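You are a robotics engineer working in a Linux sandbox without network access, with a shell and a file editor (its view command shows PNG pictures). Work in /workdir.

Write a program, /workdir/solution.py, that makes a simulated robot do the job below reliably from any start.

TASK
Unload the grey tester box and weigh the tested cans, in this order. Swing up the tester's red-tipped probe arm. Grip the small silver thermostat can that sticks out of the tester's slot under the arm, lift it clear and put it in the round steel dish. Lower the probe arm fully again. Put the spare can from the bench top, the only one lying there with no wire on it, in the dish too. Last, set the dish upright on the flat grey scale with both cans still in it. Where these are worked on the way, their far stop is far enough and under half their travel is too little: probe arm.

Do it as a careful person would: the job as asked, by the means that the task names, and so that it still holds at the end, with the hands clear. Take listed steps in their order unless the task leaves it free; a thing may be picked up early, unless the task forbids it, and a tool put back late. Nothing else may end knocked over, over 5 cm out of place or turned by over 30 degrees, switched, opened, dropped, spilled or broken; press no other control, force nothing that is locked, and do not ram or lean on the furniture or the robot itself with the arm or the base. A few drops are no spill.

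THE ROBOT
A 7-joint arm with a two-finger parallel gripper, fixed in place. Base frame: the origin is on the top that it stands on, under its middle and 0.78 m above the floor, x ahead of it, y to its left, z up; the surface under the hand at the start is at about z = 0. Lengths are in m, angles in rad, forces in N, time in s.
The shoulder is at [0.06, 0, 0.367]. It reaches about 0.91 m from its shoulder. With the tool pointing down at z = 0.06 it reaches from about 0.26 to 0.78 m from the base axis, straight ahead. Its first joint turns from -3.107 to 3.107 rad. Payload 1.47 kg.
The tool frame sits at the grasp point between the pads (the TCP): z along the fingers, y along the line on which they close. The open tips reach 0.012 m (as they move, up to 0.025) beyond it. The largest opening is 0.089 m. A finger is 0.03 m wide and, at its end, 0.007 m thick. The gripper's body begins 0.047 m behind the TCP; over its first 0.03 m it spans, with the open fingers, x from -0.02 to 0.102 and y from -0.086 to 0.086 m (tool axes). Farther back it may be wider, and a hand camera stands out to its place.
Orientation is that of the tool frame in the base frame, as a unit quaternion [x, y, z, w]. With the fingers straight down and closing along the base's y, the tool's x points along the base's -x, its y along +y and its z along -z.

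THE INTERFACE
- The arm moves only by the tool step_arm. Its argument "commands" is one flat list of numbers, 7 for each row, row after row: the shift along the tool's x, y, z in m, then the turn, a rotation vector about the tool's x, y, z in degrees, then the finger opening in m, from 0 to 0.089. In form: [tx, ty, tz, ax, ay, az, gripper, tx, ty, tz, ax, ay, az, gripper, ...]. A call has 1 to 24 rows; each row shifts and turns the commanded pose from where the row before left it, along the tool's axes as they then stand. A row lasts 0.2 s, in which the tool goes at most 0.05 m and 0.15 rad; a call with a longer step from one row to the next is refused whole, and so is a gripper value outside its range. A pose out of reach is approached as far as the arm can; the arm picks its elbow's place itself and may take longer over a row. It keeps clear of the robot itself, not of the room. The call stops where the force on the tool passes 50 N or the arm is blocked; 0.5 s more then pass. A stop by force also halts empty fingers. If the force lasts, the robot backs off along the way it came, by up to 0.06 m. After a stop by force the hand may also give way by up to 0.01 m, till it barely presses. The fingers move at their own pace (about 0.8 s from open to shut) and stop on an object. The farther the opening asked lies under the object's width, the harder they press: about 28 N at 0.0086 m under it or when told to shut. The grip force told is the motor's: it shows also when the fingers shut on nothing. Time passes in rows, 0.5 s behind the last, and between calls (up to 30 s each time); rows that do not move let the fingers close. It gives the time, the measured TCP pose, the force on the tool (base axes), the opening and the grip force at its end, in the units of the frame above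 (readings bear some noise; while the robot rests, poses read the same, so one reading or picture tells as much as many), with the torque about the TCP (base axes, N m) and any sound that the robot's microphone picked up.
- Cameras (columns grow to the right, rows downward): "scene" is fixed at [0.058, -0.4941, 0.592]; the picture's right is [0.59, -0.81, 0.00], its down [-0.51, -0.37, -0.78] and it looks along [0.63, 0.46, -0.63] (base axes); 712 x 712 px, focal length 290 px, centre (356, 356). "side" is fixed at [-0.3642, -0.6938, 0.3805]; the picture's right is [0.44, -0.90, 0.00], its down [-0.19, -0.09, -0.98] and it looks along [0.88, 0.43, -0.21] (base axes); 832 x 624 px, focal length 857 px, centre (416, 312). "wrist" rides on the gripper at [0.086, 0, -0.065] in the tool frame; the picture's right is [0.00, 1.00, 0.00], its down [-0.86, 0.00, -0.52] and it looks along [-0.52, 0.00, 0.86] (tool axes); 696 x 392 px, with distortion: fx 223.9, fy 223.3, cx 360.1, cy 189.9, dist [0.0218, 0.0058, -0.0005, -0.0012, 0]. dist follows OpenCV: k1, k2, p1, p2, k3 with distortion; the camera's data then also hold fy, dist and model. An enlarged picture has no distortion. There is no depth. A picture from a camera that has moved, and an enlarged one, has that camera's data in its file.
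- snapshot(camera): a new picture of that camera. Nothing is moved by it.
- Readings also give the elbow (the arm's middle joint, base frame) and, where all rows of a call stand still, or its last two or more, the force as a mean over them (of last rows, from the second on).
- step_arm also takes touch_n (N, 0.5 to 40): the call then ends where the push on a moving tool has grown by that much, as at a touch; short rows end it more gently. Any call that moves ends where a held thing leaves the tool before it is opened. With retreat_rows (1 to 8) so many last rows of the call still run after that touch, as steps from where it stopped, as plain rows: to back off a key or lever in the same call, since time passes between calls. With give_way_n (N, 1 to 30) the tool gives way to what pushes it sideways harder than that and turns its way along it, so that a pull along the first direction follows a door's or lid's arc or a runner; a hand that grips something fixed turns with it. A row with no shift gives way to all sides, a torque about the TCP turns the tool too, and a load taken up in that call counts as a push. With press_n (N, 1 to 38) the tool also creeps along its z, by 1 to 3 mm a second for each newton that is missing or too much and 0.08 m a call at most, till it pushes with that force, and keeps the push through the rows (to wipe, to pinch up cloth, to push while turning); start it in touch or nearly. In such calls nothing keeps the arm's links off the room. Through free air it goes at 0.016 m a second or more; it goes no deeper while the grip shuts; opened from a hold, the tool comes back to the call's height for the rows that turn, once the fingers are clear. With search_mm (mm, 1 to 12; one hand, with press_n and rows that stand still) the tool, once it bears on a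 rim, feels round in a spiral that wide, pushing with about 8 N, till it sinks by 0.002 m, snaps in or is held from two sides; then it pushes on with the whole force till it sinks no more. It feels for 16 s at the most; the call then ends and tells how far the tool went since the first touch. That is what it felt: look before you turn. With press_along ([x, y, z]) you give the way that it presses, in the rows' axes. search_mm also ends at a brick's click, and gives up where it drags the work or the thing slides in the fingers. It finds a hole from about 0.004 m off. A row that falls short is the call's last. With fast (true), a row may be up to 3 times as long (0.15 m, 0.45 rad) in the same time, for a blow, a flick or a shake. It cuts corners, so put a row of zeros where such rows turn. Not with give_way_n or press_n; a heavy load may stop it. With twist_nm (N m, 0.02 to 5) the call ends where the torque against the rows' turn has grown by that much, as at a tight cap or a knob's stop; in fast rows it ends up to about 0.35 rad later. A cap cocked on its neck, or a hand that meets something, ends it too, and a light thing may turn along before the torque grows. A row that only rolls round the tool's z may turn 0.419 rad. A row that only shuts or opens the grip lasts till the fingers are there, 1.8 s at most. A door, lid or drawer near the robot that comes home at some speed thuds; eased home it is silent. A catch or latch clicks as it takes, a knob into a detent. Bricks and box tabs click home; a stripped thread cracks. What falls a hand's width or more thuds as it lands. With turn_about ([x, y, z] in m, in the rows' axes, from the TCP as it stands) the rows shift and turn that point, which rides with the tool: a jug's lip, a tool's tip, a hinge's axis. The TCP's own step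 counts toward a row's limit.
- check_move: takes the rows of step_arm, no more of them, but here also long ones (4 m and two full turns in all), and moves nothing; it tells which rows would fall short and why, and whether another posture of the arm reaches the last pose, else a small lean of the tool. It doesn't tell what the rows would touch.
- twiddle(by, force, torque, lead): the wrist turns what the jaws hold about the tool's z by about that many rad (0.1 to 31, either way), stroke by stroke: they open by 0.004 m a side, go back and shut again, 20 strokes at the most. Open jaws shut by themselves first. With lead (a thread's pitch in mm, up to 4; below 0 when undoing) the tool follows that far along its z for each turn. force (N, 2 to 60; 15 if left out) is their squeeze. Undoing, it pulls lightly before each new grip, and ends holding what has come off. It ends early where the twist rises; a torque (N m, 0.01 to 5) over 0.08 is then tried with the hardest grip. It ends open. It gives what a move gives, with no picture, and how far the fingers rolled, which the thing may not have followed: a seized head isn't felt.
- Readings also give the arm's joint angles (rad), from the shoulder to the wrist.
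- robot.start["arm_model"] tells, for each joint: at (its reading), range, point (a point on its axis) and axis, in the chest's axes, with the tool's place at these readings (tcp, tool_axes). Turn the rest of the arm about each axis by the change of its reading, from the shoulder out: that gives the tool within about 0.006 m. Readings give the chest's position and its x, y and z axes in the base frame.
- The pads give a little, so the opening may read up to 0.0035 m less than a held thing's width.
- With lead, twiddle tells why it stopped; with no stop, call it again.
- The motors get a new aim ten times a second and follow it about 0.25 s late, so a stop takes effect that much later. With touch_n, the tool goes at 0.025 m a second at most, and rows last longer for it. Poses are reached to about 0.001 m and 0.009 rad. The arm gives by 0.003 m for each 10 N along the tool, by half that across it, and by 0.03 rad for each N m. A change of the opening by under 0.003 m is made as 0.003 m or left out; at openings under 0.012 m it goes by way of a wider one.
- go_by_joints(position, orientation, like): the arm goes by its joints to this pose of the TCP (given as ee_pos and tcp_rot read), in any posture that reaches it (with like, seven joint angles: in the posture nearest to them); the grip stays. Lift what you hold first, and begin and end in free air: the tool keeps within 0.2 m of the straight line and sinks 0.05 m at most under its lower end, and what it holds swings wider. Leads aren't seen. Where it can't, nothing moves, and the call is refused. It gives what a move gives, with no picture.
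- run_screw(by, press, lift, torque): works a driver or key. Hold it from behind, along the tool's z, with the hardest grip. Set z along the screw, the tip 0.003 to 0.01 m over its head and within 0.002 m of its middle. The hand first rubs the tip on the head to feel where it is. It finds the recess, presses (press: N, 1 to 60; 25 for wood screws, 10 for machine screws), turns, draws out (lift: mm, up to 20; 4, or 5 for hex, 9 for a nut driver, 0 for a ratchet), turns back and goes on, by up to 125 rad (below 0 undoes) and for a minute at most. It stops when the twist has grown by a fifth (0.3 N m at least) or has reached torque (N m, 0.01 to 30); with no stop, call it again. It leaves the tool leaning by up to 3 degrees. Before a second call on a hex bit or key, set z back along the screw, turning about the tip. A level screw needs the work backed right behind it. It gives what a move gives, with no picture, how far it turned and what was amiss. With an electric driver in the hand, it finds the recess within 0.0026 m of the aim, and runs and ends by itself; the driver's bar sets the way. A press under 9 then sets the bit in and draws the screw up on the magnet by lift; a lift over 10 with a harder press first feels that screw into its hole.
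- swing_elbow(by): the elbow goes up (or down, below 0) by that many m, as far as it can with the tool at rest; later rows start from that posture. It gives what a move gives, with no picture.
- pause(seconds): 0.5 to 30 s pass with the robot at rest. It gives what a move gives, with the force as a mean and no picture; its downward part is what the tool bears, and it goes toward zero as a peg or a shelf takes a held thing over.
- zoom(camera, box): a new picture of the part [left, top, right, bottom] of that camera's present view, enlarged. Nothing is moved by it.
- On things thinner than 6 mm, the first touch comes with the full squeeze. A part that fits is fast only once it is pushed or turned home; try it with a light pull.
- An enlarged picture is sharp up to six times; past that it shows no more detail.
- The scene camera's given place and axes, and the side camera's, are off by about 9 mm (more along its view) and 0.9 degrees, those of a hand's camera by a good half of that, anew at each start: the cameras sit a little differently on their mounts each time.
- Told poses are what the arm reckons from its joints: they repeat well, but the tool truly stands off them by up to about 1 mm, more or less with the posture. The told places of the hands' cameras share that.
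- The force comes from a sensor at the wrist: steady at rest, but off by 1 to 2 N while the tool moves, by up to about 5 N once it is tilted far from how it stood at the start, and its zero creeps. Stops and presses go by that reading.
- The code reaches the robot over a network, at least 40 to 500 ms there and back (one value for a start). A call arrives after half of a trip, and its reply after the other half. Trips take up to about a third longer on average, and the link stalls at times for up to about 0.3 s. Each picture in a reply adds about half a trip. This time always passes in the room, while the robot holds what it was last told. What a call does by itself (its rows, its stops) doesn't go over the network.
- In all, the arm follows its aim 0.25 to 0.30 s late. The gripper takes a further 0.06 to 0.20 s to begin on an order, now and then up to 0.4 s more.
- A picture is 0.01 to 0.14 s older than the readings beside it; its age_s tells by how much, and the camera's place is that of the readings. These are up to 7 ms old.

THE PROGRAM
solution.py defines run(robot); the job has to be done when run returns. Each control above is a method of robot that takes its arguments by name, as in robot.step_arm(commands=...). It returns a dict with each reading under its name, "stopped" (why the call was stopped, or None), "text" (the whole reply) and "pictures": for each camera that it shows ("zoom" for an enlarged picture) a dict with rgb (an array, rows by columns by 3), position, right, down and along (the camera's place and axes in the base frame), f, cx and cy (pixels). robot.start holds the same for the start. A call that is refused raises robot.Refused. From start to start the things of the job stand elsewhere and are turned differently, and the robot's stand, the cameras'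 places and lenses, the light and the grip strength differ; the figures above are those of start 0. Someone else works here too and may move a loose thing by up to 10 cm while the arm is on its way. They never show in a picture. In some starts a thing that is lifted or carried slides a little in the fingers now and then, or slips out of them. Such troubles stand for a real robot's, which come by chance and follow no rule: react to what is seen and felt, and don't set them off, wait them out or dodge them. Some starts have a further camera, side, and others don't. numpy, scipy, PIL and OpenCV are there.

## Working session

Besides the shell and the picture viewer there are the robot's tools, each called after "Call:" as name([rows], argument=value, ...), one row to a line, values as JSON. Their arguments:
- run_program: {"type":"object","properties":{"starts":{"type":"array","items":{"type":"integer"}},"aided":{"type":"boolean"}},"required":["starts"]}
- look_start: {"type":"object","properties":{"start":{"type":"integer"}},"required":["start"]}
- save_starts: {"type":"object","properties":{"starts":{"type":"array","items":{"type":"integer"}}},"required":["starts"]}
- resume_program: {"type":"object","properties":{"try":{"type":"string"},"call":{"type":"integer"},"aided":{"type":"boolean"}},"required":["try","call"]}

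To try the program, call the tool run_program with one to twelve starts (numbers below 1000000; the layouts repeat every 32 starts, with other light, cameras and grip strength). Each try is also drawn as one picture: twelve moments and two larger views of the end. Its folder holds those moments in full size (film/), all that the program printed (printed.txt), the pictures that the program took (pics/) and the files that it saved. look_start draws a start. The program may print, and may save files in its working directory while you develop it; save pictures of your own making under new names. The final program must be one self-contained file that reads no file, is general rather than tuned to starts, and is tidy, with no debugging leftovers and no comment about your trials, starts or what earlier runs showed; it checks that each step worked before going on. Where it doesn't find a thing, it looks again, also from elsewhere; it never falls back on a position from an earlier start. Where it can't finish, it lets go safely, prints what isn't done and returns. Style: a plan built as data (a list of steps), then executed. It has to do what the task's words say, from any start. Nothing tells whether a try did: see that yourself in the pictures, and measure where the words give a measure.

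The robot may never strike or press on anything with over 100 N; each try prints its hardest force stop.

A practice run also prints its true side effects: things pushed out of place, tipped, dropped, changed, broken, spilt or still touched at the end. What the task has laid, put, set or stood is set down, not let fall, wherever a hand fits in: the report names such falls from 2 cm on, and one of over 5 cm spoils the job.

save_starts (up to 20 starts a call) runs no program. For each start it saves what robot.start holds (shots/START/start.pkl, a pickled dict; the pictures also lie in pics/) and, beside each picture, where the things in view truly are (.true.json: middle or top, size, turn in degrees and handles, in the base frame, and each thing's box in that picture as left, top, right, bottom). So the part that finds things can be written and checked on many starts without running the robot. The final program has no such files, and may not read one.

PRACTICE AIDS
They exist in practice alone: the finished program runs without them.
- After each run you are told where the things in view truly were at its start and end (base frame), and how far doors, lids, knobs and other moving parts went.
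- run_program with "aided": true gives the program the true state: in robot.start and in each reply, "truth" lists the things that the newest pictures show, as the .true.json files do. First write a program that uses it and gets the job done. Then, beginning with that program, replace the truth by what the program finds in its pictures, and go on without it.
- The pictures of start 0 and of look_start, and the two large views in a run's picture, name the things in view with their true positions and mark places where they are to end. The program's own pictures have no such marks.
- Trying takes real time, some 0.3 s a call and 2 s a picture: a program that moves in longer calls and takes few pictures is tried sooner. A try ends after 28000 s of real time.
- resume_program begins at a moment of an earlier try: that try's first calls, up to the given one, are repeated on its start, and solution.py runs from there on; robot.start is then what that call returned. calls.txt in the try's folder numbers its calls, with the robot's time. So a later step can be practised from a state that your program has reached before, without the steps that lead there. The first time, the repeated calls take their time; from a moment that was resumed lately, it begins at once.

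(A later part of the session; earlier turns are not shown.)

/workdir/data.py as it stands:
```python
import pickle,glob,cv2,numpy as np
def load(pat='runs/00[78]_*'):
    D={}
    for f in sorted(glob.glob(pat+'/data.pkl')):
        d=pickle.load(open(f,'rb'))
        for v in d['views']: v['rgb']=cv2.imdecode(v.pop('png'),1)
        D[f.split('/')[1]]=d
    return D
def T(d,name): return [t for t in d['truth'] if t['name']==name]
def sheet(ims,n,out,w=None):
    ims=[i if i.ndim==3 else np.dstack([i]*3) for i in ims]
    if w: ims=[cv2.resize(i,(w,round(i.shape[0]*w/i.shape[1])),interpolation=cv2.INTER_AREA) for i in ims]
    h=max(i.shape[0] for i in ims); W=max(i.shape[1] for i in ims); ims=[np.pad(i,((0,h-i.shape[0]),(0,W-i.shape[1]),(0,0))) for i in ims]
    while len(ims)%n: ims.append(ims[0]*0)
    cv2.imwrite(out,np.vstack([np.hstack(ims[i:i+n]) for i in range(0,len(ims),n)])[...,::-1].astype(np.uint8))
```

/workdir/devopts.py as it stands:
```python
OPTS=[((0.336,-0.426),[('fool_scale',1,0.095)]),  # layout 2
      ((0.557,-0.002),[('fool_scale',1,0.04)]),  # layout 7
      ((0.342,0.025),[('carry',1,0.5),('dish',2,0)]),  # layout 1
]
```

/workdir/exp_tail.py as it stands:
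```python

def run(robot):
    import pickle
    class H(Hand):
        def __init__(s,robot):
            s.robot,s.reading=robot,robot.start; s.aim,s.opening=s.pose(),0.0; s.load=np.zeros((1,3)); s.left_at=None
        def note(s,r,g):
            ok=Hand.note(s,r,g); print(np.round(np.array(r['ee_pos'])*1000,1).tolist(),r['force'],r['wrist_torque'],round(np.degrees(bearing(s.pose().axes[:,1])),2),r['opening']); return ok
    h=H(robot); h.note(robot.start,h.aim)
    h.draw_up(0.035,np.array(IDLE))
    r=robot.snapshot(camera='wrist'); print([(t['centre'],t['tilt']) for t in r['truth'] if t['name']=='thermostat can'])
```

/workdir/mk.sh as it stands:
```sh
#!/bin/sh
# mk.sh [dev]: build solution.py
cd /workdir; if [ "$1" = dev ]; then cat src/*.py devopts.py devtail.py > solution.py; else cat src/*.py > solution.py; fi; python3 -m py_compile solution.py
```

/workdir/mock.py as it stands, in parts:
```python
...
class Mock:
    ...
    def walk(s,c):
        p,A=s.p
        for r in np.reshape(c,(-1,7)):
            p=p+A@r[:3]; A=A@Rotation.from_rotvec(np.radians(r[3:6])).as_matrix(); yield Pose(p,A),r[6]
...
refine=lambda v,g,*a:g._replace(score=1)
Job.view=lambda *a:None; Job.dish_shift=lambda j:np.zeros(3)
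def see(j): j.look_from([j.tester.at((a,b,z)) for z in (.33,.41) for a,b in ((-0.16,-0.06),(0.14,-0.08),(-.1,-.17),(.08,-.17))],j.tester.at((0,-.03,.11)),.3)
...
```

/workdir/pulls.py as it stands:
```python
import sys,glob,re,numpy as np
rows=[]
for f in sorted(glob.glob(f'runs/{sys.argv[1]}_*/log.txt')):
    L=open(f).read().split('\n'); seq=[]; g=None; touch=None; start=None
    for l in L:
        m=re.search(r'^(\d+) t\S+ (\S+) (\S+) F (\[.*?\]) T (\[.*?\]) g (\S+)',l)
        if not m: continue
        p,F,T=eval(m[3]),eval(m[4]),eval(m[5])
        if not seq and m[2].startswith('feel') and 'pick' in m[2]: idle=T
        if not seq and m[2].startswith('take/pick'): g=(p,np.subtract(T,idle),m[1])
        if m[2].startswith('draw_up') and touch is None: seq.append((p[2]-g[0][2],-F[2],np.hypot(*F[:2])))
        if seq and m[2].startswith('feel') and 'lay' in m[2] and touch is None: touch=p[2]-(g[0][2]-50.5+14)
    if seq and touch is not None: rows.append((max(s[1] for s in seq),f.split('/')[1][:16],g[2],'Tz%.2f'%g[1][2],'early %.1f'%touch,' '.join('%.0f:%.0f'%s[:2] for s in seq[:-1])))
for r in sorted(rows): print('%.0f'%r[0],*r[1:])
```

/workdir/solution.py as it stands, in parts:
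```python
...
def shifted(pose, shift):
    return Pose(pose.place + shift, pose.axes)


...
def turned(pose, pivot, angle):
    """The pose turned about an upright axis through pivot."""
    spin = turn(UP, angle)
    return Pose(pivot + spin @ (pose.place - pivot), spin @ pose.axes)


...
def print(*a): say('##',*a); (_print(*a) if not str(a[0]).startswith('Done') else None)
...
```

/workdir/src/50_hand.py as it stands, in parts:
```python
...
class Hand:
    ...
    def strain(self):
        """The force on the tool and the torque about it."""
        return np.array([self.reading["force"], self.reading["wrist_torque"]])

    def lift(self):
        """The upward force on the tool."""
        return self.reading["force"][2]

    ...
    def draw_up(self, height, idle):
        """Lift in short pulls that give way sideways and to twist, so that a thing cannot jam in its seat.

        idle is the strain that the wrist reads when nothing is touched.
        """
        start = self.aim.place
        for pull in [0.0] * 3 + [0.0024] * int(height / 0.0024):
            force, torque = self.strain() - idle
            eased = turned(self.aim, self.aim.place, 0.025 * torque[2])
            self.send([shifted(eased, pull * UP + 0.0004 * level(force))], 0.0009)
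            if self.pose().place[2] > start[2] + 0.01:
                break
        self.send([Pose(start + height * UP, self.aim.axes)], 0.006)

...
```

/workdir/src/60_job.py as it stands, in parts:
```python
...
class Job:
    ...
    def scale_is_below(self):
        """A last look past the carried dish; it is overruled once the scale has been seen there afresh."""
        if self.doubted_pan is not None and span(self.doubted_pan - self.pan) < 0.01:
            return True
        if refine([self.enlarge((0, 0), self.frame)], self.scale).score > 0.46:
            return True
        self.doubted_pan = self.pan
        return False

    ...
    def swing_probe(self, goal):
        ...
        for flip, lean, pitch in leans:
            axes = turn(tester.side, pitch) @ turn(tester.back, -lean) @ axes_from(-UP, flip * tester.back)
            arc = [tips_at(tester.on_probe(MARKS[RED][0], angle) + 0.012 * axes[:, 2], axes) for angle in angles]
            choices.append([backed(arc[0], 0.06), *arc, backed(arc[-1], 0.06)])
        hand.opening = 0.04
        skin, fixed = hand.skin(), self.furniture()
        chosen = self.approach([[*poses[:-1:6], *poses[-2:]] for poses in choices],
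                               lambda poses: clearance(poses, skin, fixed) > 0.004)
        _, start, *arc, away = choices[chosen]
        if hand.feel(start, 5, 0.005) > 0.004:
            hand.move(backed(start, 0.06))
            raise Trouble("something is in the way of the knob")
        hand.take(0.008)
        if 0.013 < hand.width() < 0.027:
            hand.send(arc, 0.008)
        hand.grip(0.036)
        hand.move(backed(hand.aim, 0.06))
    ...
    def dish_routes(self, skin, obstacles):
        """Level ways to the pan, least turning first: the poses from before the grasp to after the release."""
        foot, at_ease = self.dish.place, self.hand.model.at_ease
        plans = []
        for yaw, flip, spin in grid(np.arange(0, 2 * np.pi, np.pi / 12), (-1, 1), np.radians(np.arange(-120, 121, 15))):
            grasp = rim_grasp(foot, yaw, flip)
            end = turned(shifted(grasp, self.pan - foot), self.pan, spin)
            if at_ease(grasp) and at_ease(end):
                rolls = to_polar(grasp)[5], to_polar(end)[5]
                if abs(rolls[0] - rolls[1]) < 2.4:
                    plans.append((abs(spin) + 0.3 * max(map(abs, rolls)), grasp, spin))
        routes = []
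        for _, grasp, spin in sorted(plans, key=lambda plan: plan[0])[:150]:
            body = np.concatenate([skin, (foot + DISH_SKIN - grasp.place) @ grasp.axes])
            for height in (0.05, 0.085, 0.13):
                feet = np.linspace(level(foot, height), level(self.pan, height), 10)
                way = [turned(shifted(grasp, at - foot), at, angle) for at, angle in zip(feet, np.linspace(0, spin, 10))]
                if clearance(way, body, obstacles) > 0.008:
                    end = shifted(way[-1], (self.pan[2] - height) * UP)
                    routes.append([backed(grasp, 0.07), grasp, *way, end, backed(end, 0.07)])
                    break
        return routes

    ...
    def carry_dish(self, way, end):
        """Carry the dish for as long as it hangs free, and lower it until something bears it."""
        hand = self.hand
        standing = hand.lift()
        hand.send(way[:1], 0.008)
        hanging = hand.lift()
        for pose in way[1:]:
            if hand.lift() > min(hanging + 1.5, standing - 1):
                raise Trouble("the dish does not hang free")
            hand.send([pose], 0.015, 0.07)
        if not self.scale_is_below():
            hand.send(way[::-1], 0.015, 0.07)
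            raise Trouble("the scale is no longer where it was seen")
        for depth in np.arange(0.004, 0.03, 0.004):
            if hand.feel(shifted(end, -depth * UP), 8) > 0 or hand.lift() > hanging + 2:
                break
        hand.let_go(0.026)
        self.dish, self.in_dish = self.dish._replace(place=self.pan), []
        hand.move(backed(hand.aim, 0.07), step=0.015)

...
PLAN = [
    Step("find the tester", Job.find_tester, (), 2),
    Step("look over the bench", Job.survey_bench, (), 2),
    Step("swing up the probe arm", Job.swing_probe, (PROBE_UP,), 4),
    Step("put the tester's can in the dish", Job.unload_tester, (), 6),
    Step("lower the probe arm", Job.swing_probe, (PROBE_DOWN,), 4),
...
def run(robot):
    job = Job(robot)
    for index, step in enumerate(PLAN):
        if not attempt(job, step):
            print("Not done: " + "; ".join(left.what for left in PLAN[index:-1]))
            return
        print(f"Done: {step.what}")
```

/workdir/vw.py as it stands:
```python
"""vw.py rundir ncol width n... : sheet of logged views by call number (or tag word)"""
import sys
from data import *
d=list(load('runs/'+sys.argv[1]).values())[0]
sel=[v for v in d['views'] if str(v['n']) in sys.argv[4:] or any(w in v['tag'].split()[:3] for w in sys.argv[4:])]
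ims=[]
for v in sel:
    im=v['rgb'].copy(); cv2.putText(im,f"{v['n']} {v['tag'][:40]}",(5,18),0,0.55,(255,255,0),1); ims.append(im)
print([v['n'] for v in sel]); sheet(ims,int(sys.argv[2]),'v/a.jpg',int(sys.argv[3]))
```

Call:
run_program(starts=[2242,2247,2241,2246,2245,2240], aided=true)

```text
start 2242: the program ran to its end; ended at 481 s after 300 calls; force stops 0; side effects: none; picture: runs/030_start2242/film.png
truly, at the start (base frame, m): probe arm middle [0.58, -0.304, 0.081], turned to -3.0 degrees (shut -3.0, open 100.0); thermostat can middle [0.58, -0.29, 0.06], turned -45.0 degrees; steel parts dish middle [0.336, -0.426, 0.021], turned -45.0 degrees; thermostat can middle [0.178, -0.165, 0.009], turned -18.0 degrees; counting scale pan top [0.511, -0.506, 0.018], turned -45.0 degrees; top left small parts cabinet drawer middle [0.714, -0.042, 0.248], slid to 0.0 (shut 0.0, open 0.125); second left small parts cabinet drawer middle [0.714, -0.042, 0.175], slid to 0.0 (shut 0.0, open 0.125); green parts bin middle [0.561, 0.067, 0.063], turned -45.0 degrees; third left small parts cabinet drawer middle [0.714, -0.042, 0.102], slid to 0.0 (shut 0.0, open 0.125); red parts bin middle [0.413, 0.215, 0.063], turned -45.0 degrees; thermostat middle [0.372, 0.02, 0.009], turned 37.0 degrees; top second small parts cabinet drawer middle [0.782, -0.11, 0.248], slid to 0.0 (shut 0.0, open 0.125); sleeve middle [0.433, -0.1, 0.009], turned -74.0 degrees; thermostat middle [0.323, 0.02, 0.009], turned 54.0 degrees; sleeve middle [0.443, -0.1, 0.006], turned -137.0 degrees; sleeve middle [0.417, -0.109, 0.011], turned 68.0 degrees
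truly, at the end (base frame, m): probe arm middle [0.58, -0.304, 0.081], turned to -3.0 degrees (shut -3.0, open 100.0); thermostat can middle [0.523, -0.492, 0.041], turned -47.0 degrees; steel parts dish middle [0.509, -0.505, 0.039], turned -48.0 degrees; thermostat can middle [0.488, -0.521, 0.041], turned -20.0 degrees; counting scale pan top [0.511, -0.506, 0.018], turned -45.0 degrees; counting scale middle [0.498, -0.519, 0.009], turned -45.0 degrees; test key middle [0.612, -0.357, 0.055], slid to -0.0 (shut 0.0, open 0.004); tester power switch middle [0.637, -0.396, 0.058], slid to 0.0 (shut 0.0, open 0.018); counting scale tare button middle [0.476, -0.619, 0.019], slid to -0.0 (shut 0.0, open 0.002); marker pen middle [0.692, -0.437, 0.009], turned 45.0 degrees; sleeve middle [0.448, -0.147, 0.005], turned -137.0 degrees; sleeve middle [0.444, -0.14, 0.007], turned -8.0 degrees; sleeve middle [0.409, -0.13, 0.019], turned -28.0 degrees; insulating tape middle [0.777, -0.338, 0.01], turned -45.0 degrees; sleeve middle [0.391, -0.127, 0.008], turned -122.0 degrees; sleeve middle [0.378, -0.133, 0.006], turned 59.0 degrees
truly, parts that move: probe arm turns from -3 (shut) to 100 (open) degrees: -3 at the start, -3 to 100 on the way, -3 at the end; top left small parts cabinet drawer slides from 0 (shut) to 125 (open) mm: 0 at the start, 0 to 0 on the way, 0 at the end; second left small parts cabinet drawer slides from 0 (shut) to 125 (open) mm: 0 at the start, 0 to 0 on the way, 0 at the end; third left small parts cabinet drawer slides from 0 (shut) to 125 (open) mm: 0 at the start, 0 to 0 on the way, 0 at the end; top second small parts cabinet drawer slides from 0 (shut) to 125 (open) mm: 0 at the start, 0 to 0 on the way, 0 at the end; second second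 small parts cabinet drawer slides from 0 (shut) to 125 (open) mm: 0 at the start, 0 to 0 on the way, 0 at the end; top third small parts cabinet drawer slides from 0 (shut) to 125 (open) mm: 0 at the start, 0 to 0 on the way, 0 at the end; second third small parts cabinet drawer slides from 0 (shut) to 125 (open) mm: 0 at the start, 0 to 0 on the way, 0 at the end
set the dish on the scale: the scale is no longer where it was seen

start 2247: the program ran to its end; ended at 469 s after 299 calls; force stops 0; side effects: none; picture: runs/030_start2247/film.png
truly, at the start (base frame, m): probe arm middle [0.575, 0.195, 0.081], turned to -3.0 degrees (shut -3.0, open 100.0); thermostat can middle [0.565, 0.205, 0.06], turned 0.0 degrees; steel parts dish middle [0.557, -0.002, 0.021], turned 101.0 degrees; thermostat can middle [0.31, -0.063, 0.009], turned -141.0 degrees; counting scale pan top [0.763, 0.003, 0.018], turned 0.0 degrees; test key middle [0.635, 0.18, 0.055], slid to -0.0 (shut 0.0, open 0.004)
truly, at the end (base frame, m): probe arm middle [0.575, 0.195, 0.081], turned to -3.0 degrees (shut -3.0, open 100.0); thermostat can middle [0.781, 0.0, 0.041], turned 1.0 degrees; steel parts dish middle [0.761, 0.0, 0.039], turned 103.0 degrees; thermostat can middle [0.743, -0.022, 0.041], turned -139.0 degrees; counting scale pan top [0.763, 0.003, 0.018], turned 0.0 degrees; tester power switch middle [0.68, 0.17, 0.058], slid to 0.0 (shut 0.0, open 0.018); counting scale middle [0.763, -0.015, 0.009], turned 0.0 degrees; test key middle [0.635, 0.18, 0.055], slid to -0.0 (shut 0.0, open 0.004); counting scale tare button middle [0.818, -0.101, 0.019], slid to -0.0 (shut 0.0, open 0.002); marker pen middle [0.843, 0.18, 0.009], turned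 90.0 degrees; insulating tape middle [0.833, 0.31, 0.01], turned 0.0 degrees; rubber stamp middle [1.06, 0.21, 0.159], turned 0.0 degrees; sleeve middle [0.371, 0.212, 0.005], turned -92.0 degrees; sleeve middle [0.363, 0.214, 0.007], turned 37.0 degrees; sleeve middle [0.331, 0.197, 0.019], turned 17.0 degrees
truly, parts that move: probe arm turns from -3 (shut) to 100 (open) degrees: -3 at the start, -3 to 100 on the way, -3 at the end; test key slides from 0 (shut) to 4 (open) mm: -0 at the start, -0 to -0 on the way, -0 at the end; tester power switch slides from 0 (shut) to 18 (open) mm: 0 at the start, 0 to 0 on the way, 0 at the end; top second small parts cabinet drawer slides from 0 (shut) to 125 (open) mm: 0 at the start, 0 to 0 on the way, 0 at the end; top left small parts cabinet drawer slides from 0 (shut) to 125 (open) mm: 0 at the start, 0 to 0 on the way, 0 at the end; top third small parts cabinet drawer slides from 0 (shut) to 125 (open) mm: 0 at the start, 0 to 0 on the way, 0 at the end; second second small parts cabinet drawer slides from 0 (shut) to 125 (open) mm: 0 at the start, 0 to 0 on the way, 0 at the end; second left small parts cabinet drawer slides from 0 (shut) to 125 (open) mm: 0 at the start, 0 to 0 on the way, 0 at the end
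set the dish on the scale: the scale is no longer where it was seen

start 2241: the program ran to its end; ended at 572 s after 356 calls; force stops 0; side effects: none; picture: runs/030_start2241/film.png
truly, at the start (base frame, m): probe arm middle [0.625, 0.245, 0.081], turned to -3.0 degrees (shut -3.0, open 100.0); thermostat can middle [0.615, 0.255, 0.06], turned 0.0 degrees; steel parts dish middle [0.342, 0.025, 0.021], turned 12.0 degrees; thermostat can middle [0.455, -0.079, 0.009], turned -87.0 degrees; counting scale pan top [0.738, 0.053, 0.018], turned 0.0 degrees
truly, at the end (base frame, m): probe arm middle [0.625, 0.245, 0.081], turned to -3.0 degrees (shut -3.0, open 100.0); thermostat can middle [0.737, 0.065, 0.037], turned 14.0 degrees; steel parts dish middle [0.737, 0.053, 0.039], turned 12.0 degrees; thermostat can middle [0.725, 0.024, 0.037], turned -74.0 degrees; counting scale pan top [0.738, 0.053, 0.018], turned 0.0 degrees; counting scale middle [0.738, 0.035, 0.009], turned 0.0 degrees; tester power switch middle [0.73, 0.22, 0.058], slid to 0.0 (shut 0.0, open 0.018); test key middle [0.685, 0.23, 0.055], slid to -0.0 (shut 0.0, open 0.004); counting scale tare button middle [0.793, -0.051, 0.019], slid to -0.0 (shut 0.0, open 0.002); marker pen middle [0.818, 0.23, 0.009], turned 90.0 degrees; sleeve middle [0.421, 0.262, 0.005], turned -92.0 degrees; sleeve middle [0.413, 0.264, 0.007], turned 37.0 degrees; insulating tape middle [0.808, 0.36, 0.01], turned 0.0 degrees; sleeve middle [0.381, 0.247, 0.019], turned 17.0 degrees; sleeve middle [0.367, 0.237, 0.008], turned -77.0 degrees; sleeve middle [0.361, 0.223, 0.006], turned 104.0 degrees
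truly, parts that move: probe arm turns from -3 (shut) to 100 (open) degrees: -3 at the start, -3 to 100 on the way, -3 at the end; test key slides from 0 (shut) to 4 (open) mm: -0 at the start, -0 to -0 on the way, -0 at the end; tester power switch slides from 0 (shut) to 18 (open) mm: 0 at the start, 0 to 0 on the way, 0 at the end; top second small parts cabinet drawer slides from 0 (shut) to 125 (open) mm: 0 at the start, 0 to 0 on the way, 0 at the end; top left small parts cabinet drawer slides from 0 (shut) to 125 (open) mm: 0 at the start, 0 to 0 on the way, 0 at the end; top third small parts cabinet drawer slides from 0 (shut) to 125 (open) mm: 0 at the start, 0 to 0 on the way, 0 at the end; counting scale tare button slides from 0 (shut) to 2 (open) mm: -0 at the start, -0 to -0 on the way, -0 at the end; second left small parts cabinet drawer slides from 0 (shut) to 125 (open) mm: 0 at the start, 0 to 0 on the way, 0 at the end
put the tester's can in the dish: it slipped out of the fingers
set the dish on the scale: it slipped out of the fingers

start 2246: the program ran to its end; ended at 371 s after 257 calls; force stops 0; side effects: none; picture: runs/030_start2246/film.png
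truly, at the start (base frame, m): probe arm middle [0.625, 0.195, 0.081], turned to -3.0 degrees (shut -3.0, open 100.0); thermostat can middle [0.615, 0.205, 0.06], turned 0.0 degrees; steel parts dish middle [0.495, -0.051, 0.021], turned -12.0 degrees; thermostat can middle [0.24, 0.046, 0.009], turned -61.0 degrees; counting scale pan top [0.729, 0.003, 0.018], turned 0.0 degrees; thermostat middle [0.259, 0.135, 0.009], turned 92.0 degrees; thermostat middle [0.226, 0.173, 0.009], turned 97.0 degrees; lead wire middle [0.025, 0.129, 0.002]; lead wire middle [-0.007, 0.159, 0.002]; lead wire middle [0.033, 0.195, 0.002]; thermostat middle [0.266, 0.209, 0.009], turned 91.0 degrees; thermostat middle [0.214, 0.243, 0.009], turned 99.0 degrees; sleeve middle [0.361, 0.173, 0.006], turned 104.0 degrees; sleeve middle [0.339, 0.197, 0.002], turned 62.0 degrees; thermostat middle [0.249, 0.277, 0.009], turned 82.0 degrees; lead wire middle [-0.019, 0.232, 0.002]
truly, at the end (base frame, m): probe arm middle [0.625, 0.195, 0.081], turned to -3.0 degrees (shut -3.0, open 100.0); thermostat can middle [0.728, 0.018, 0.041], turned -3.0 degrees; steel parts dish middle [0.728, 0.0, 0.039], turned -14.0 degrees; thermostat can middle [0.727, -0.028, 0.041], turned -4.0 degrees; counting scale pan top [0.729, 0.003, 0.018], turned 0.0 degrees; counting scale middle [0.729, -0.015, 0.009], turned 0.0 degrees; test key middle [0.685, 0.18, 0.055], slid to -0.0 (shut 0.0, open 0.004); tester power switch middle [0.73, 0.17, 0.058], slid to 0.0 (shut 0.0, open 0.018); counting scale tare button middle [0.784, -0.101, 0.019], slid to -0.0 (shut 0.0, open 0.002); marker pen middle [0.809, 0.18, 0.009], turned 90.0 degrees; sleeve middle [0.421, 0.212, 0.005], turned -92.0 degrees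; sleeve middle [0.413, 0.214, 0.007], turned 37.0 degrees; insulating tape middle [0.799, 0.31, 0.01], turned 0.0 degrees; sleeve middle [0.381, 0.197, 0.019], turned 17.0 degrees; sleeve middle [0.367, 0.187, 0.008], turned -77.0 degrees; sleeve middle [0.361, 0.173, 0.006], turned 104.0 degrees
truly, parts that move: probe arm turns from -3 (shut) to 100 (open) degrees: -3 at the start, -3 to 100 on the way, -3 at the end; test key slides from 0 (shut) to 4 (open) mm: -0 at the start, -0 to -0 on the way, -0 at the end; tester power switch slides from 0 (shut) to 18 (open) mm: 0 at the start, 0 to 0 on the way, 0 at the end; top second small parts cabinet drawer slides from 0 (shut) to 125 (open) mm: 0 at the start, 0 to 0 on the way, 0 at the end; top left small parts cabinet drawer slides from 0 (shut) to 125 (open) mm: 0 at the start, 0 to 0 on the way, 0 at the end; top third small parts cabinet drawer slides from 0 (shut) to 125 (open) mm: 0 at the start, 0 to 0 on the way, 0 at the end; second second small parts cabinet drawer slides from 0 (shut) to 125 (open) mm: 0 at the start, 0 to 0 on the way, 0 at the end; second left small parts cabinet drawer slides from 0 (shut) to 125 (open) mm: 0 at the start, 0 to 0 on the way, 0 at the end

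start 2245: the program ran to its end; ended at 345 s after 249 calls; force stops 0; side effects: none; picture: runs/030_start2245/film.png
truly, at the start (base frame, m): probe arm middle [0.525, 0.195, 0.081], turned to -3.0 degrees (shut -3.0, open 100.0); thermostat can middle [0.506, 0.232, 0.059], turned -162.0 degrees; steel parts dish middle [0.363, -0.014, 0.021], turned 117.0 degrees; thermostat can middle [0.336, 0.114, 0.009], turned 91.0 degrees; counting scale pan top [0.67, -0.051, 0.018], turned 0.0 degrees; test key middle [0.585, 0.18, 0.055], slid to -0.0 (shut 0.0, open 0.004); sleeve middle [0.281, 0.197, 0.019], turned 17.0 degrees; sleeve middle [0.321, 0.212, 0.005], turned -92.0 degrees; sleeve middle [0.313, 0.214, 0.007], turned 37.0 degrees; sleeve middle [0.267, 0.187, 0.008], turned -77.0 degrees; sleeve middle [0.272, 0.218, 0.011], turned 113.0 degrees; sleeve middle [0.261, 0.173, 0.006], turned 104.0 degrees; sleeve middle [0.301, 0.243, 0.005], turned -94.0 degrees; sleeve middle [0.277, 0.235, 0.009], turned -29.0 degrees; sleeve middle [0.274, 0.223, 0.006], turned -89.0 degrees; sleeve middle [0.284, 0.243, 0.006], turned -92.0 degrees
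truly, at the end (base frame, m): probe arm middle [0.525, 0.195, 0.081], turned to -3.0 degrees (shut -3.0, open 100.0); thermostat can middle [0.671, -0.031, 0.041], turned -165.0 degrees; steel parts dish middle [0.67, -0.049, 0.039], turned 116.0 degrees; thermostat can middle [0.671, -0.068, 0.041], turned 89.0 degrees; counting scale pan top [0.67, -0.051, 0.018], turned 0.0 degrees; counting scale middle [0.67, -0.069, 0.009], turned 0.0 degrees; tester power switch middle [0.63, 0.17, 0.058], slid to 0.0 (shut 0.0, open 0.018); test key middle [0.585, 0.18, 0.055], slid to -0.0 (shut 0.0, open 0.004); counting scale tare button middle [0.725, -0.155, 0.019], slid to -0.0 (shut 0.0, open 0.002); marker pen middle [0.75, 0.126, 0.009], turned 90.0 degrees; insulating tape middle [0.74, 0.256, 0.01], turned 0.0 degrees; sleeve middle [0.321, 0.212, 0.005], turned -92.0 degrees; sleeve middle [0.313, 0.214, 0.007], turned 37.0 degrees; sleeve middle [0.281, 0.197, 0.019], turned 17.0 degrees; sleeve middle [0.267, 0.187, 0.008], turned -77.0 degrees; sleeve middle [0.261, 0.173, 0.006], turned 104.0 degrees
truly, parts that move: probe arm turns from -3 (shut) to 100 (open) degrees: -3 at the start, -3 to 100 on the way, -3 at the end; test key slides from 0 (shut) to 4 (open) mm: -0 at the start, -0 to -0 on the way, -0 at the end; top left small parts cabinet drawer slides from 0 (shut) to 125 (open) mm: 0 at the start, 0 to 0 on the way, 0 at the end; tester power switch slides from 0 (shut) to 18 (open) mm: 0 at the start, 0 to 0 on the way, 0 at the end; top second small parts cabinet drawer slides from 0 (shut) to 125 (open) mm: 0 at the start, 0 to 0 on the way, 0 at the end; top third small parts cabinet drawer slides from 0 (shut) to 125 (open) mm: 0 at the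 start, 0 to 0 on the way, 0 at the end; second second small parts cabinet drawer slides from 0 (shut) to 125 (open) mm: 0 at the start, 0 to 0 on the way, 0 at the end; top right small parts cabinet drawer slides from 0 (shut) to 125 (open) mm: 0 at the start, 0 to 0 on the way, 0 at the end

start 2240: the program ran to its end; ended at 507 s after 307 calls; force stops 0; side effects: none; picture: runs/030_start2240/film.png
truly, at the start (base frame, m): probe arm middle [0.651, -0.374, 0.081], turned to -3.0 degrees (shut -3.0, open 100.0); thermostat can middle [0.651, -0.36, 0.06], turned -45.0 degrees; steel parts dish middle [0.492, -0.428, 0.021], turned -127.0 degrees; thermostat can middle [0.248, -0.126, 0.009], turned -10.0 degrees; counting scale pan top [0.593, -0.588, 0.018], turned -45.0 degrees
truly, at the end (base frame, m): probe arm middle [0.651, -0.374, 0.081], turned to -3.0 degrees (shut -3.0, open 100.0); thermostat can middle [0.58, -0.603, 0.041], turned -47.0 degrees; steel parts dish middle [0.592, -0.59, 0.039], turned -129.0 degrees; thermostat can middle [0.606, -0.577, 0.041], turned 18.0 degrees; counting scale pan top [0.593, -0.588, 0.018], turned -45.0 degrees; counting scale middle [0.58, -0.601, 0.009], turned -45.0 degrees; test key middle [0.683, -0.428, 0.055], slid to -0.0 (shut 0.0, open 0.004); tester power switch middle [0.707, -0.466, 0.058], slid to 0.0 (shut 0.0, open 0.018); counting scale tare button middle [0.558, -0.701, 0.019], slid to -0.0 (shut 0.0, open 0.002); marker pen middle [0.774, -0.519, 0.009], turned 45.0 degrees; sleeve middle [0.518, -0.218, 0.005], turned -137.0 degrees; sleeve middle [0.514, -0.211, 0.007], turned -8.0 degrees; sleeve middle [0.479, -0.201, 0.019], turned -28.0 degrees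; sleeve middle [0.462, -0.198, 0.008], turned -122.0 degrees; sleeve middle [0.448, -0.203, 0.006], turned 59.0 degrees; sleeve middle [0.526, -0.182, 0.005], turned -139.0 degrees
truly, parts that move: probe arm turns from -3 (shut) to 100 (open) degrees: -3 at the start, -3 to 100 on the way, -3 at the end; top left small parts cabinet drawer slides from 0 (shut) to 125 (open) mm: 0 at the start, 0 to 0 on the way, 0 at the end; second left small parts cabinet drawer slides from 0 (shut) to 125 (open) mm: 0 at the start, 0 to 0 on the way, 0 at the end; top second small parts cabinet drawer slides from 0 (shut) to 125 (open) mm: 0 at the start, 0 to 0 on the way, 0 at the end; test key slides from 0 (shut) to 4 (open) mm: -0 at the start, -0 to -0 on the way, -0 at the end; top third small parts cabinet drawer slides from 0 (shut) to 125 (open) mm: 0 at the start, 0 to 0 on the way, 0 at the end; tester power switch slides from 0 (shut) to 18 (open) mm: 0 at the start, 0 to 0 on the way, 0 at the end; second second small parts cabinet drawer slides from 0 (shut) to 125 (open) mm: 0 at the start, 0 to 0 on the way, 0 at the end
set the dish on the scale: the scale is no longer where it was seen
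```

```bash
cd /workdir; grep -H "last look scale" runs/030_*/log.txt | cut -d/ -f2- ; python3 pulls.py 030 | cut -c1-100; grep "inspect_scale" runs/030_start2240/log.txt; python3 vw.py 030_start2240 1 696 scale_is_below
```

```text
030_start2240/log.txt:  > last look scale_is_below [-0.1,0.9,0.0] 0.44
030_start2241/log.txt:  > last look scale_is_below [0.8,0.4,0.0] 0.56
030_start2242/log.txt:  > last look scale_is_below [2.9,5.5,0.0] -0.04
030_start2242/log.txt:  > last look scale_is_below [0.5,-0.7,0.0] 0.55
030_start2245/log.txt:  > last look scale_is_below [0.0,0.4,0.0] 0.56
030_start2246/log.txt:  > last look scale_is_below [0.1,0.0,0.0] 0.58
030_start2247/log.txt:  > last look scale_is_below [2.1,1.3,0.0] 0.24
030_start2247/log.txt:  > last look scale_is_below [0.3,0.3,0.0] 0.62
0 030_start2245 86 Tz0.01 early 0.1 0:0 0:0 -0:0 2:0 5:0 7:0 10:0
4 030_start2242 91 Tz0.00 early -0.8 0:-1 0:-1 0:-2 0:3 2:4 7:-0 9:-1 12:-1
5 030_start2240 97 Tz0.11 early -0.4 0:-1 0:-0 0:-0 0:3 3:3 5:5 10:0 12:0
6 030_start2247 90 Tz0.02 early -0.6 0:-0 0:-0 0:0 1:3 3:6 8:0 9:-0 12:0
14 030_start2246 90 Tz0.15 early -0.6 0:0 0:-0 0:-1 0:5 2:10 3:13 5:14 13:2
  > 221 inspect_scale (True,'[579.3,-599.7,0.0] 135 h0.018 s1.00','true [0.58,-0.601,0.009] -45.0 tilt 0 err 1.5')
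  > 265 inspect_scale (True,'[579.2,-599.4,0.0] 135 h0.018 s0.98','true [0.58,-0.601,0.009] -45.0 tilt 0 err 1.8')
  > 299 inspect_scale (True,'[579.3,-599.7,0.0] 135 h0.018 s0.92','true [0.58,-0.601,0.009] -45.0 tilt 0 err 1.5')
[242]
```

View /workdir/v/a.jpg

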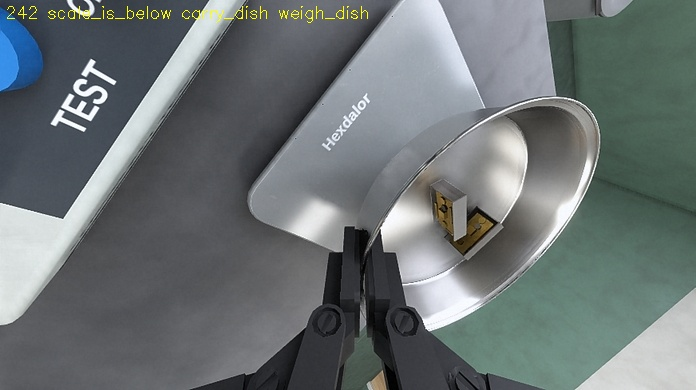

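```bash
cd /workdir && grep -m10 -E "take/pick|draw_up" runs/030_start2246/log.txt | cut -d' ' -f1,4-8; python3 - <<'E'
p='src/50_hand.py'; s=open(p).read()
def rep(a,b):
    global s
    assert s.count(a)==1,(s.count(a),a); s=s.replace(a,b)
rep('''        for pull in [0.0] * 3 + [0.0024] * int(height / 0.0024):
            force, torque = self.strain() - idle
''','''        for count in range(16):
            force, torque = self.strain() - idle
            pull = 0.0 if count < 7 and abs(torque[2]) > 0.06 else 0.0024
''')
open(p,'w').write(s)
p='src/60_job.py'; s=open(p).read()
rep("self.scale).score > 0.46","self.scale).score > 0.38")
open(p,'w').write(s)
E
echo "OPTS=[]" > devopts.py; ./mk.sh; cat exp_tail.py >> solution.py; grep -B3 -m1 "take/pick_can" runs/030_start2246/log.txt | cut -c1-120
```

```text
89 [602.5,205.1,81.6] F [0.2,-0.4,-0.3] T [-0.12,-0.01,0.1]
90 [602.5,205.1,81.6] F [0.2,-0.9,0.0] T [-0.1,0.02,0.13]
91 [602.5,205.0,81.6] F [2.8,3.6,-0.2] T [-0.14,-0.07,0.1]
92 [602.5,205.1,81.6] F [0.1,-0.7,0.1] T [-0.11,0.0,0.16]
93 [602.5,205.1,81.6] F [-1.3,-2.5,1.3] T [-0.1,0.06,0.15]
94 [602.6,205.0,81.7] F [1.3,-0.4,-4.8] T [-0.03,0.07,0.07]
95 [602.5,204.8,83.1] F [0.4,0.7,-10.0] T [0.0,0.09,0.08]
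96 [602.6,204.9,84.2] F [0.5,1.0,-13.0] T [0.02,0.15,0.11]
97 [602.6,204.9,86.4] F [-0.1,1.5,-14.1] T [0.03,0.12,-0.09]
98 [603.3,205.4,94.8] F [-1.2,-1.0,-1.6] T [0.08,-0.2,0.05]
  > last look pick_can [-0.1,-0.1,0.0] 0.94
87 t130.7 move/pick_can/put_can [588.7,205.3,106.0] F [0.4,-0.1,0.3] T [0.02,0.04,0.02] g 0.023  
88 t133.4 feel/pick_can/put_can [602.8,205.3,81.9] F [0.1,0.4,-0.1] T [-0.06,-0.02,-0.02] g 0.023  
89 t134.7 grip/take/pick_can [602.5,205.1,81.6] F [0.2,-0.4,-0.3] T [-0.12,-0.01,0.1] g 0.0094  
```

```bash
cd /workdir && echo "IDLE=[(0.4,-0.1,0.3),(0.02,0.04,0.02)]" >> solution.py
```

```text
(no output)
```

Call:
resume_program(try="030_start2246", call=90, aided=true)

```text
start 2246: the program ran to its end; ended at 150 s after 11 calls; force stops 0; side effects: spare can is still touched; picture: runs/031_start2246/film.png
truly, at the start (base frame, m): probe arm middle [0.625, 0.195, 0.081], turned to -3.0 degrees (shut -3.0, open 100.0); thermostat can middle [0.615, 0.205, 0.06], turned 0.0 degrees; steel parts dish middle [0.495, -0.051, 0.021], turned -12.0 degrees; thermostat can middle [0.24, 0.046, 0.009], turned -61.0 degrees; counting scale pan top [0.729, 0.003, 0.018], turned 0.0 degrees; thermostat middle [0.259, 0.135, 0.009], turned 92.0 degrees; thermostat middle [0.226, 0.173, 0.009], turned 97.0 degrees; lead wire middle [0.025, 0.129, 0.002]; lead wire middle [-0.007, 0.159, 0.002]; lead wire middle [0.033, 0.195, 0.002]; thermostat middle [0.266, 0.209, 0.009], turned 91.0 degrees; thermostat middle [0.214, 0.243, 0.009], turned 99.0 degrees; sleeve middle [0.361, 0.173, 0.006], turned 104.0 degrees; sleeve middle [0.339, 0.197, 0.002], turned 62.0 degrees; thermostat middle [0.249, 0.277, 0.009], turned 82.0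 degrees; lead wire middle [-0.019, 0.232, 0.002]
truly, at the end (base frame, m): probe arm middle [0.625, 0.263, 0.132], turned to 100.0 degrees (shut -3.0, open 100.0); thermostat can middle [0.615, 0.205, 0.095], turned 0.0 degrees; steel parts dish middle [0.495, -0.051, 0.021], turned -12.0 degrees; thermostat can middle [0.24, 0.046, 0.009], turned -61.0 degrees; counting scale pan top [0.729, 0.003, 0.018], turned 0.0 degrees; test key middle [0.685, 0.18, 0.055], slid to -0.0 (shut 0.0, open 0.004); tester power switch middle [0.73, 0.17, 0.058], slid to 0.0 (shut 0.0, open 0.018); sleeve middle [0.421, 0.212, 0.005], turned -92.0 degrees; sleeve middle [0.413, 0.214, 0.007], turned 37.0 degrees; marker pen middle [0.809, 0.18, 0.009], turned 90.0 degrees; sleeve middle [0.401, 0.243, 0.005], turned -94.0 degrees; sleeve middle [0.381, 0.197, 0.019], turned 17.0 degrees; sleeve middle [0.384, 0.243, 0.006], turned -92.0 degrees; insulating tape middle [0.799, 0.31, 0.01], turned 0.0 degrees; sleeve middle [0.377, 0.235, 0.009], turned -29.0 degrees; sleeve middle [0.374, 0.223, 0.006], turned -89.0 degrees
truly, parts that move: probe arm turns from -3 (shut) to 100 (open) degrees: -3 at the start, -3 to 100 on the way, 100 at the end; test key slides from 0 (shut) to 4 (open) mm: -0 at the start, -0 to -0 on the way, -0 at the end; tester power switch slides from 0 (shut) to 18 (open) mm: 0 at the start, 0 to 0 on the way, 0 at the end; top second small parts cabinet drawer slides from 0 (shut) to 125 (open) mm: 0 at the start, 0 to 0 on the way, 0 at the end; top left small parts cabinet drawer slides from 0 (shut) to 125 (open) mm: 0 at the start, 0 to 0 on the way, 0 at the end; top third small parts cabinet drawer slides from 0 (shut) to 125 (open) mm: 0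 at the start, 0 to 0 on the way, 0 at the end; second second small parts cabinet drawer slides from 0 (shut) to 125 (open) mm: 0 at the start, 0 to 0 on the way, 0 at the end; second left small parts cabinet drawer slides from 0 (shut) to 125 (open) mm: 0 at the start, 0 to 0 on the way, 0 at the end
[602.5, 204.9, 81.3] [0.2, -0.9, 0.0] [-0.1, 0.02, 0.13] -90.39 0.0094
[602.5, 204.8, 81.3] [2.9, 3.3, -0.1] [-0.11, -0.06, 0.12] -90.22 0.009
[602.5, 204.9, 81.3] [-0.1, -1.0, 0.4] [-0.09, 0.01, 0.17] -90.36 0.009
[602.5, 204.9, 81.3] [-1.3, -2.5, 1.3] [-0.1, 0.06, 0.15] -90.39 0.009
[602.5, 204.8, 81.3] [1.1, 1.6, 0.1] [-0.08, -0.05, -0.01] -90.14 0.009
[602.5, 204.8, 81.5] [1.1, 1.3, -3.2] [-0.01, 0.04, 0.04] -90.17 0.0094
[602.7, 205.0, 82.3] [0.5, -0.1, -8.6] [-0.01, 0.11, 0.06] -90.17 0.0094
[602.7, 205.0, 84.6] [-0.4, -1.8, -11.7] [-0.07, 0.19, 0.05] -90.17 0.0094
[602.8, 205.0, 91.1] [0.2, -0.1, -0.5] [0.01, -0.01, 0.0] -90.14 0.0094
[602.8, 205.0, 92.8] [0.2, -0.3, -0.5] [0.03, -0.04, 0.03] -90.17 0.0094
[601.9, 204.0, 116.1] [0.2, -0.3, -0.7] [0.02, -0.04, 0.03] -90.17 0.0094
[([0.614, 0.204, 0.095], 0), ([0.24, 0.046, 0.009], 0)]
```

```bash
cd /workdir && python3 - <<'E'
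def edit(p,*pairs):
    s=open(p).read()
    for a,b in pairs:
        assert s.count(a)>=1,a; s=s.replace(a,b)
    open(p,'w').write(s)
edit('src/50_hand.py',('''    def lift(self):
        """The upward force on the tool."""
''','''    def upward_force(self):
'''))
edit('src/60_job.py',("hand.lift()","hand.upward_force()"),
 ('"; ".join(left.what for left in PLAN[index:-1])','"; ".join(left.what for left in PLAN[index:])'))
E
./mk.sh; awk 'length>120{print FILENAME": "FNR": "length}' src/*.py; python3 -m pyflakes solution.py 2>&1 | head; python3 - <<'E'
import ast,re,collections
src=open('/workdir/solution.py').read(); t=ast.parse(src)
words=collections.Counter(re.findall(r'[A-Za-z_]\w*',src))
for n in ast.walk(t):
    if isinstance(n,(ast.FunctionDef,ast.ClassDef)) and words[n.name]<2: print('unused def',n.name)
    if isinstance(n,ast.Name) and isinstance(n.ctx,ast.Store) and words[n.id]<2: print('unused name',n.id)
    if isinstance(n,ast.Attribute) and isinstance(n.ctx,ast.Store) and words[n.attr]<2: print('unused attr',n.attr)
    if isinstance(n,ast.FunctionDef):
        st={x.id for x in ast.walk(n) if isinstance(x,ast.Name) and isinstance(x.ctx,ast.Store)}|{a.arg for a in n.args.args}
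        ld={x.id for x in ast.walk(n) if isinstance(x,ast.Name) and isinstance(x.ctx,ast.Load)}
        if st-ld-{'_','self'}: print(n.name,'unused',st-ld-{'_','self'})
print(len(src.split('\n')),'lines'); print(re.findall(r'truth|open\(|pickle|start \d|trial',src))
E
sed -n '/^Step = /,$p' solution.py
```

```text
src/60_job.py: 508: 121
python3.13: No module named pyflakes
swing_probe unused {'away'}
1302 lines
[]
Step = namedtuple("Step", "what action arguments tries")

PLAN = [
    Step("find the tester", Job.find_tester, (), 2),
    Step("look over the bench", Job.survey_bench, (), 2),
    Step("swing up the probe arm", Job.swing_probe, (PROBE_UP,), 4),
    Step("put the tester's can in the dish", Job.unload_tester, (), 6),
    Step("lower the probe arm", Job.swing_probe, (PROBE_DOWN,), 4),
    Step("put the spare can in the dish", Job.add_spare, (), 6),
    Step("set the dish on the scale", Job.weigh_dish, (), 6),
    Step("move the hand clear", Job.stand_clear, (), 1),
]


def attempt(job, step):
    """Try a step until its own checks pass; False if they never do."""
    for _ in range(step.tries):
        try:
            step.action(job, *step.arguments)
            return True
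        except (Trouble, job.robot.Refused) as trouble:
            print(f"{step.what}: {trouble}")
        try:
            job.stand_clear()
        except (Trouble, job.robot.Refused) as trouble:
            print(f"letting go: {trouble}")
    return False


def run(robot):
    job = Job(robot)
    for index, step in enumerate(PLAN):
        if not attempt(job, step):
            print("Not done: " + "; ".join(left.what for left in PLAN[index:]))
            return
        print(f"Done: {step.what}")
```

```bash
cd /workdir && python3 - <<'E'
def edit(p,*pairs):
    s=open(p).read()
    for a,b in pairs:
        assert s.count(a)==1,a; s=s.replace(a,b)
    open(p,'w').write(s)
edit('src/60_job.py',("_, start, *arc, away = choices[chosen]","_, start, *arc, _ = choices[chosen]"),
("""                way = [turned(shifted(grasp, at - foot), at, angle) for at, angle in zip(feet, np.linspace(0, spin, 10))]
""","""                way = [turned(shifted(grasp, at - foot), at, angle)
                       for at, angle in zip(feet, np.linspace(0, spin, 10))]
"""))
E
./mk.sh; awk 'length>120' solution.py; cp -r src src_final1; cp solution.py solution_final1.py; python3 mock.py layouts 0 4 2>&1 | tail -2; md5sum solution.py
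```

```text
  File "<string>", line 802, in enlarge
AttributeError: 'Mock' object has no attribute 'zoom'
62cfd2d892eed6db7c768a09bd2f12c3  solution.py
```

```bash
cd /workdir && grep -n "dish_shift" mock.py | head -3; python3 - <<'E'
s=open('/workdir/mock.py').read()
import re
l=[x for x in s.split('\n') if 'dish_shift' in x][0]
ind=re.match(r'\s*',l)[0]
print(repr(l))
E
md5sum solution.py
```

```text
40:Job.view=lambda *a:None; Job.dish_shift=lambda j:np.zeros(3)
'Job.view=lambda *a:None; Job.dish_shift=lambda j:np.zeros(3)'
62cfd2d892eed6db7c768a09bd2f12c3  solution.py
```

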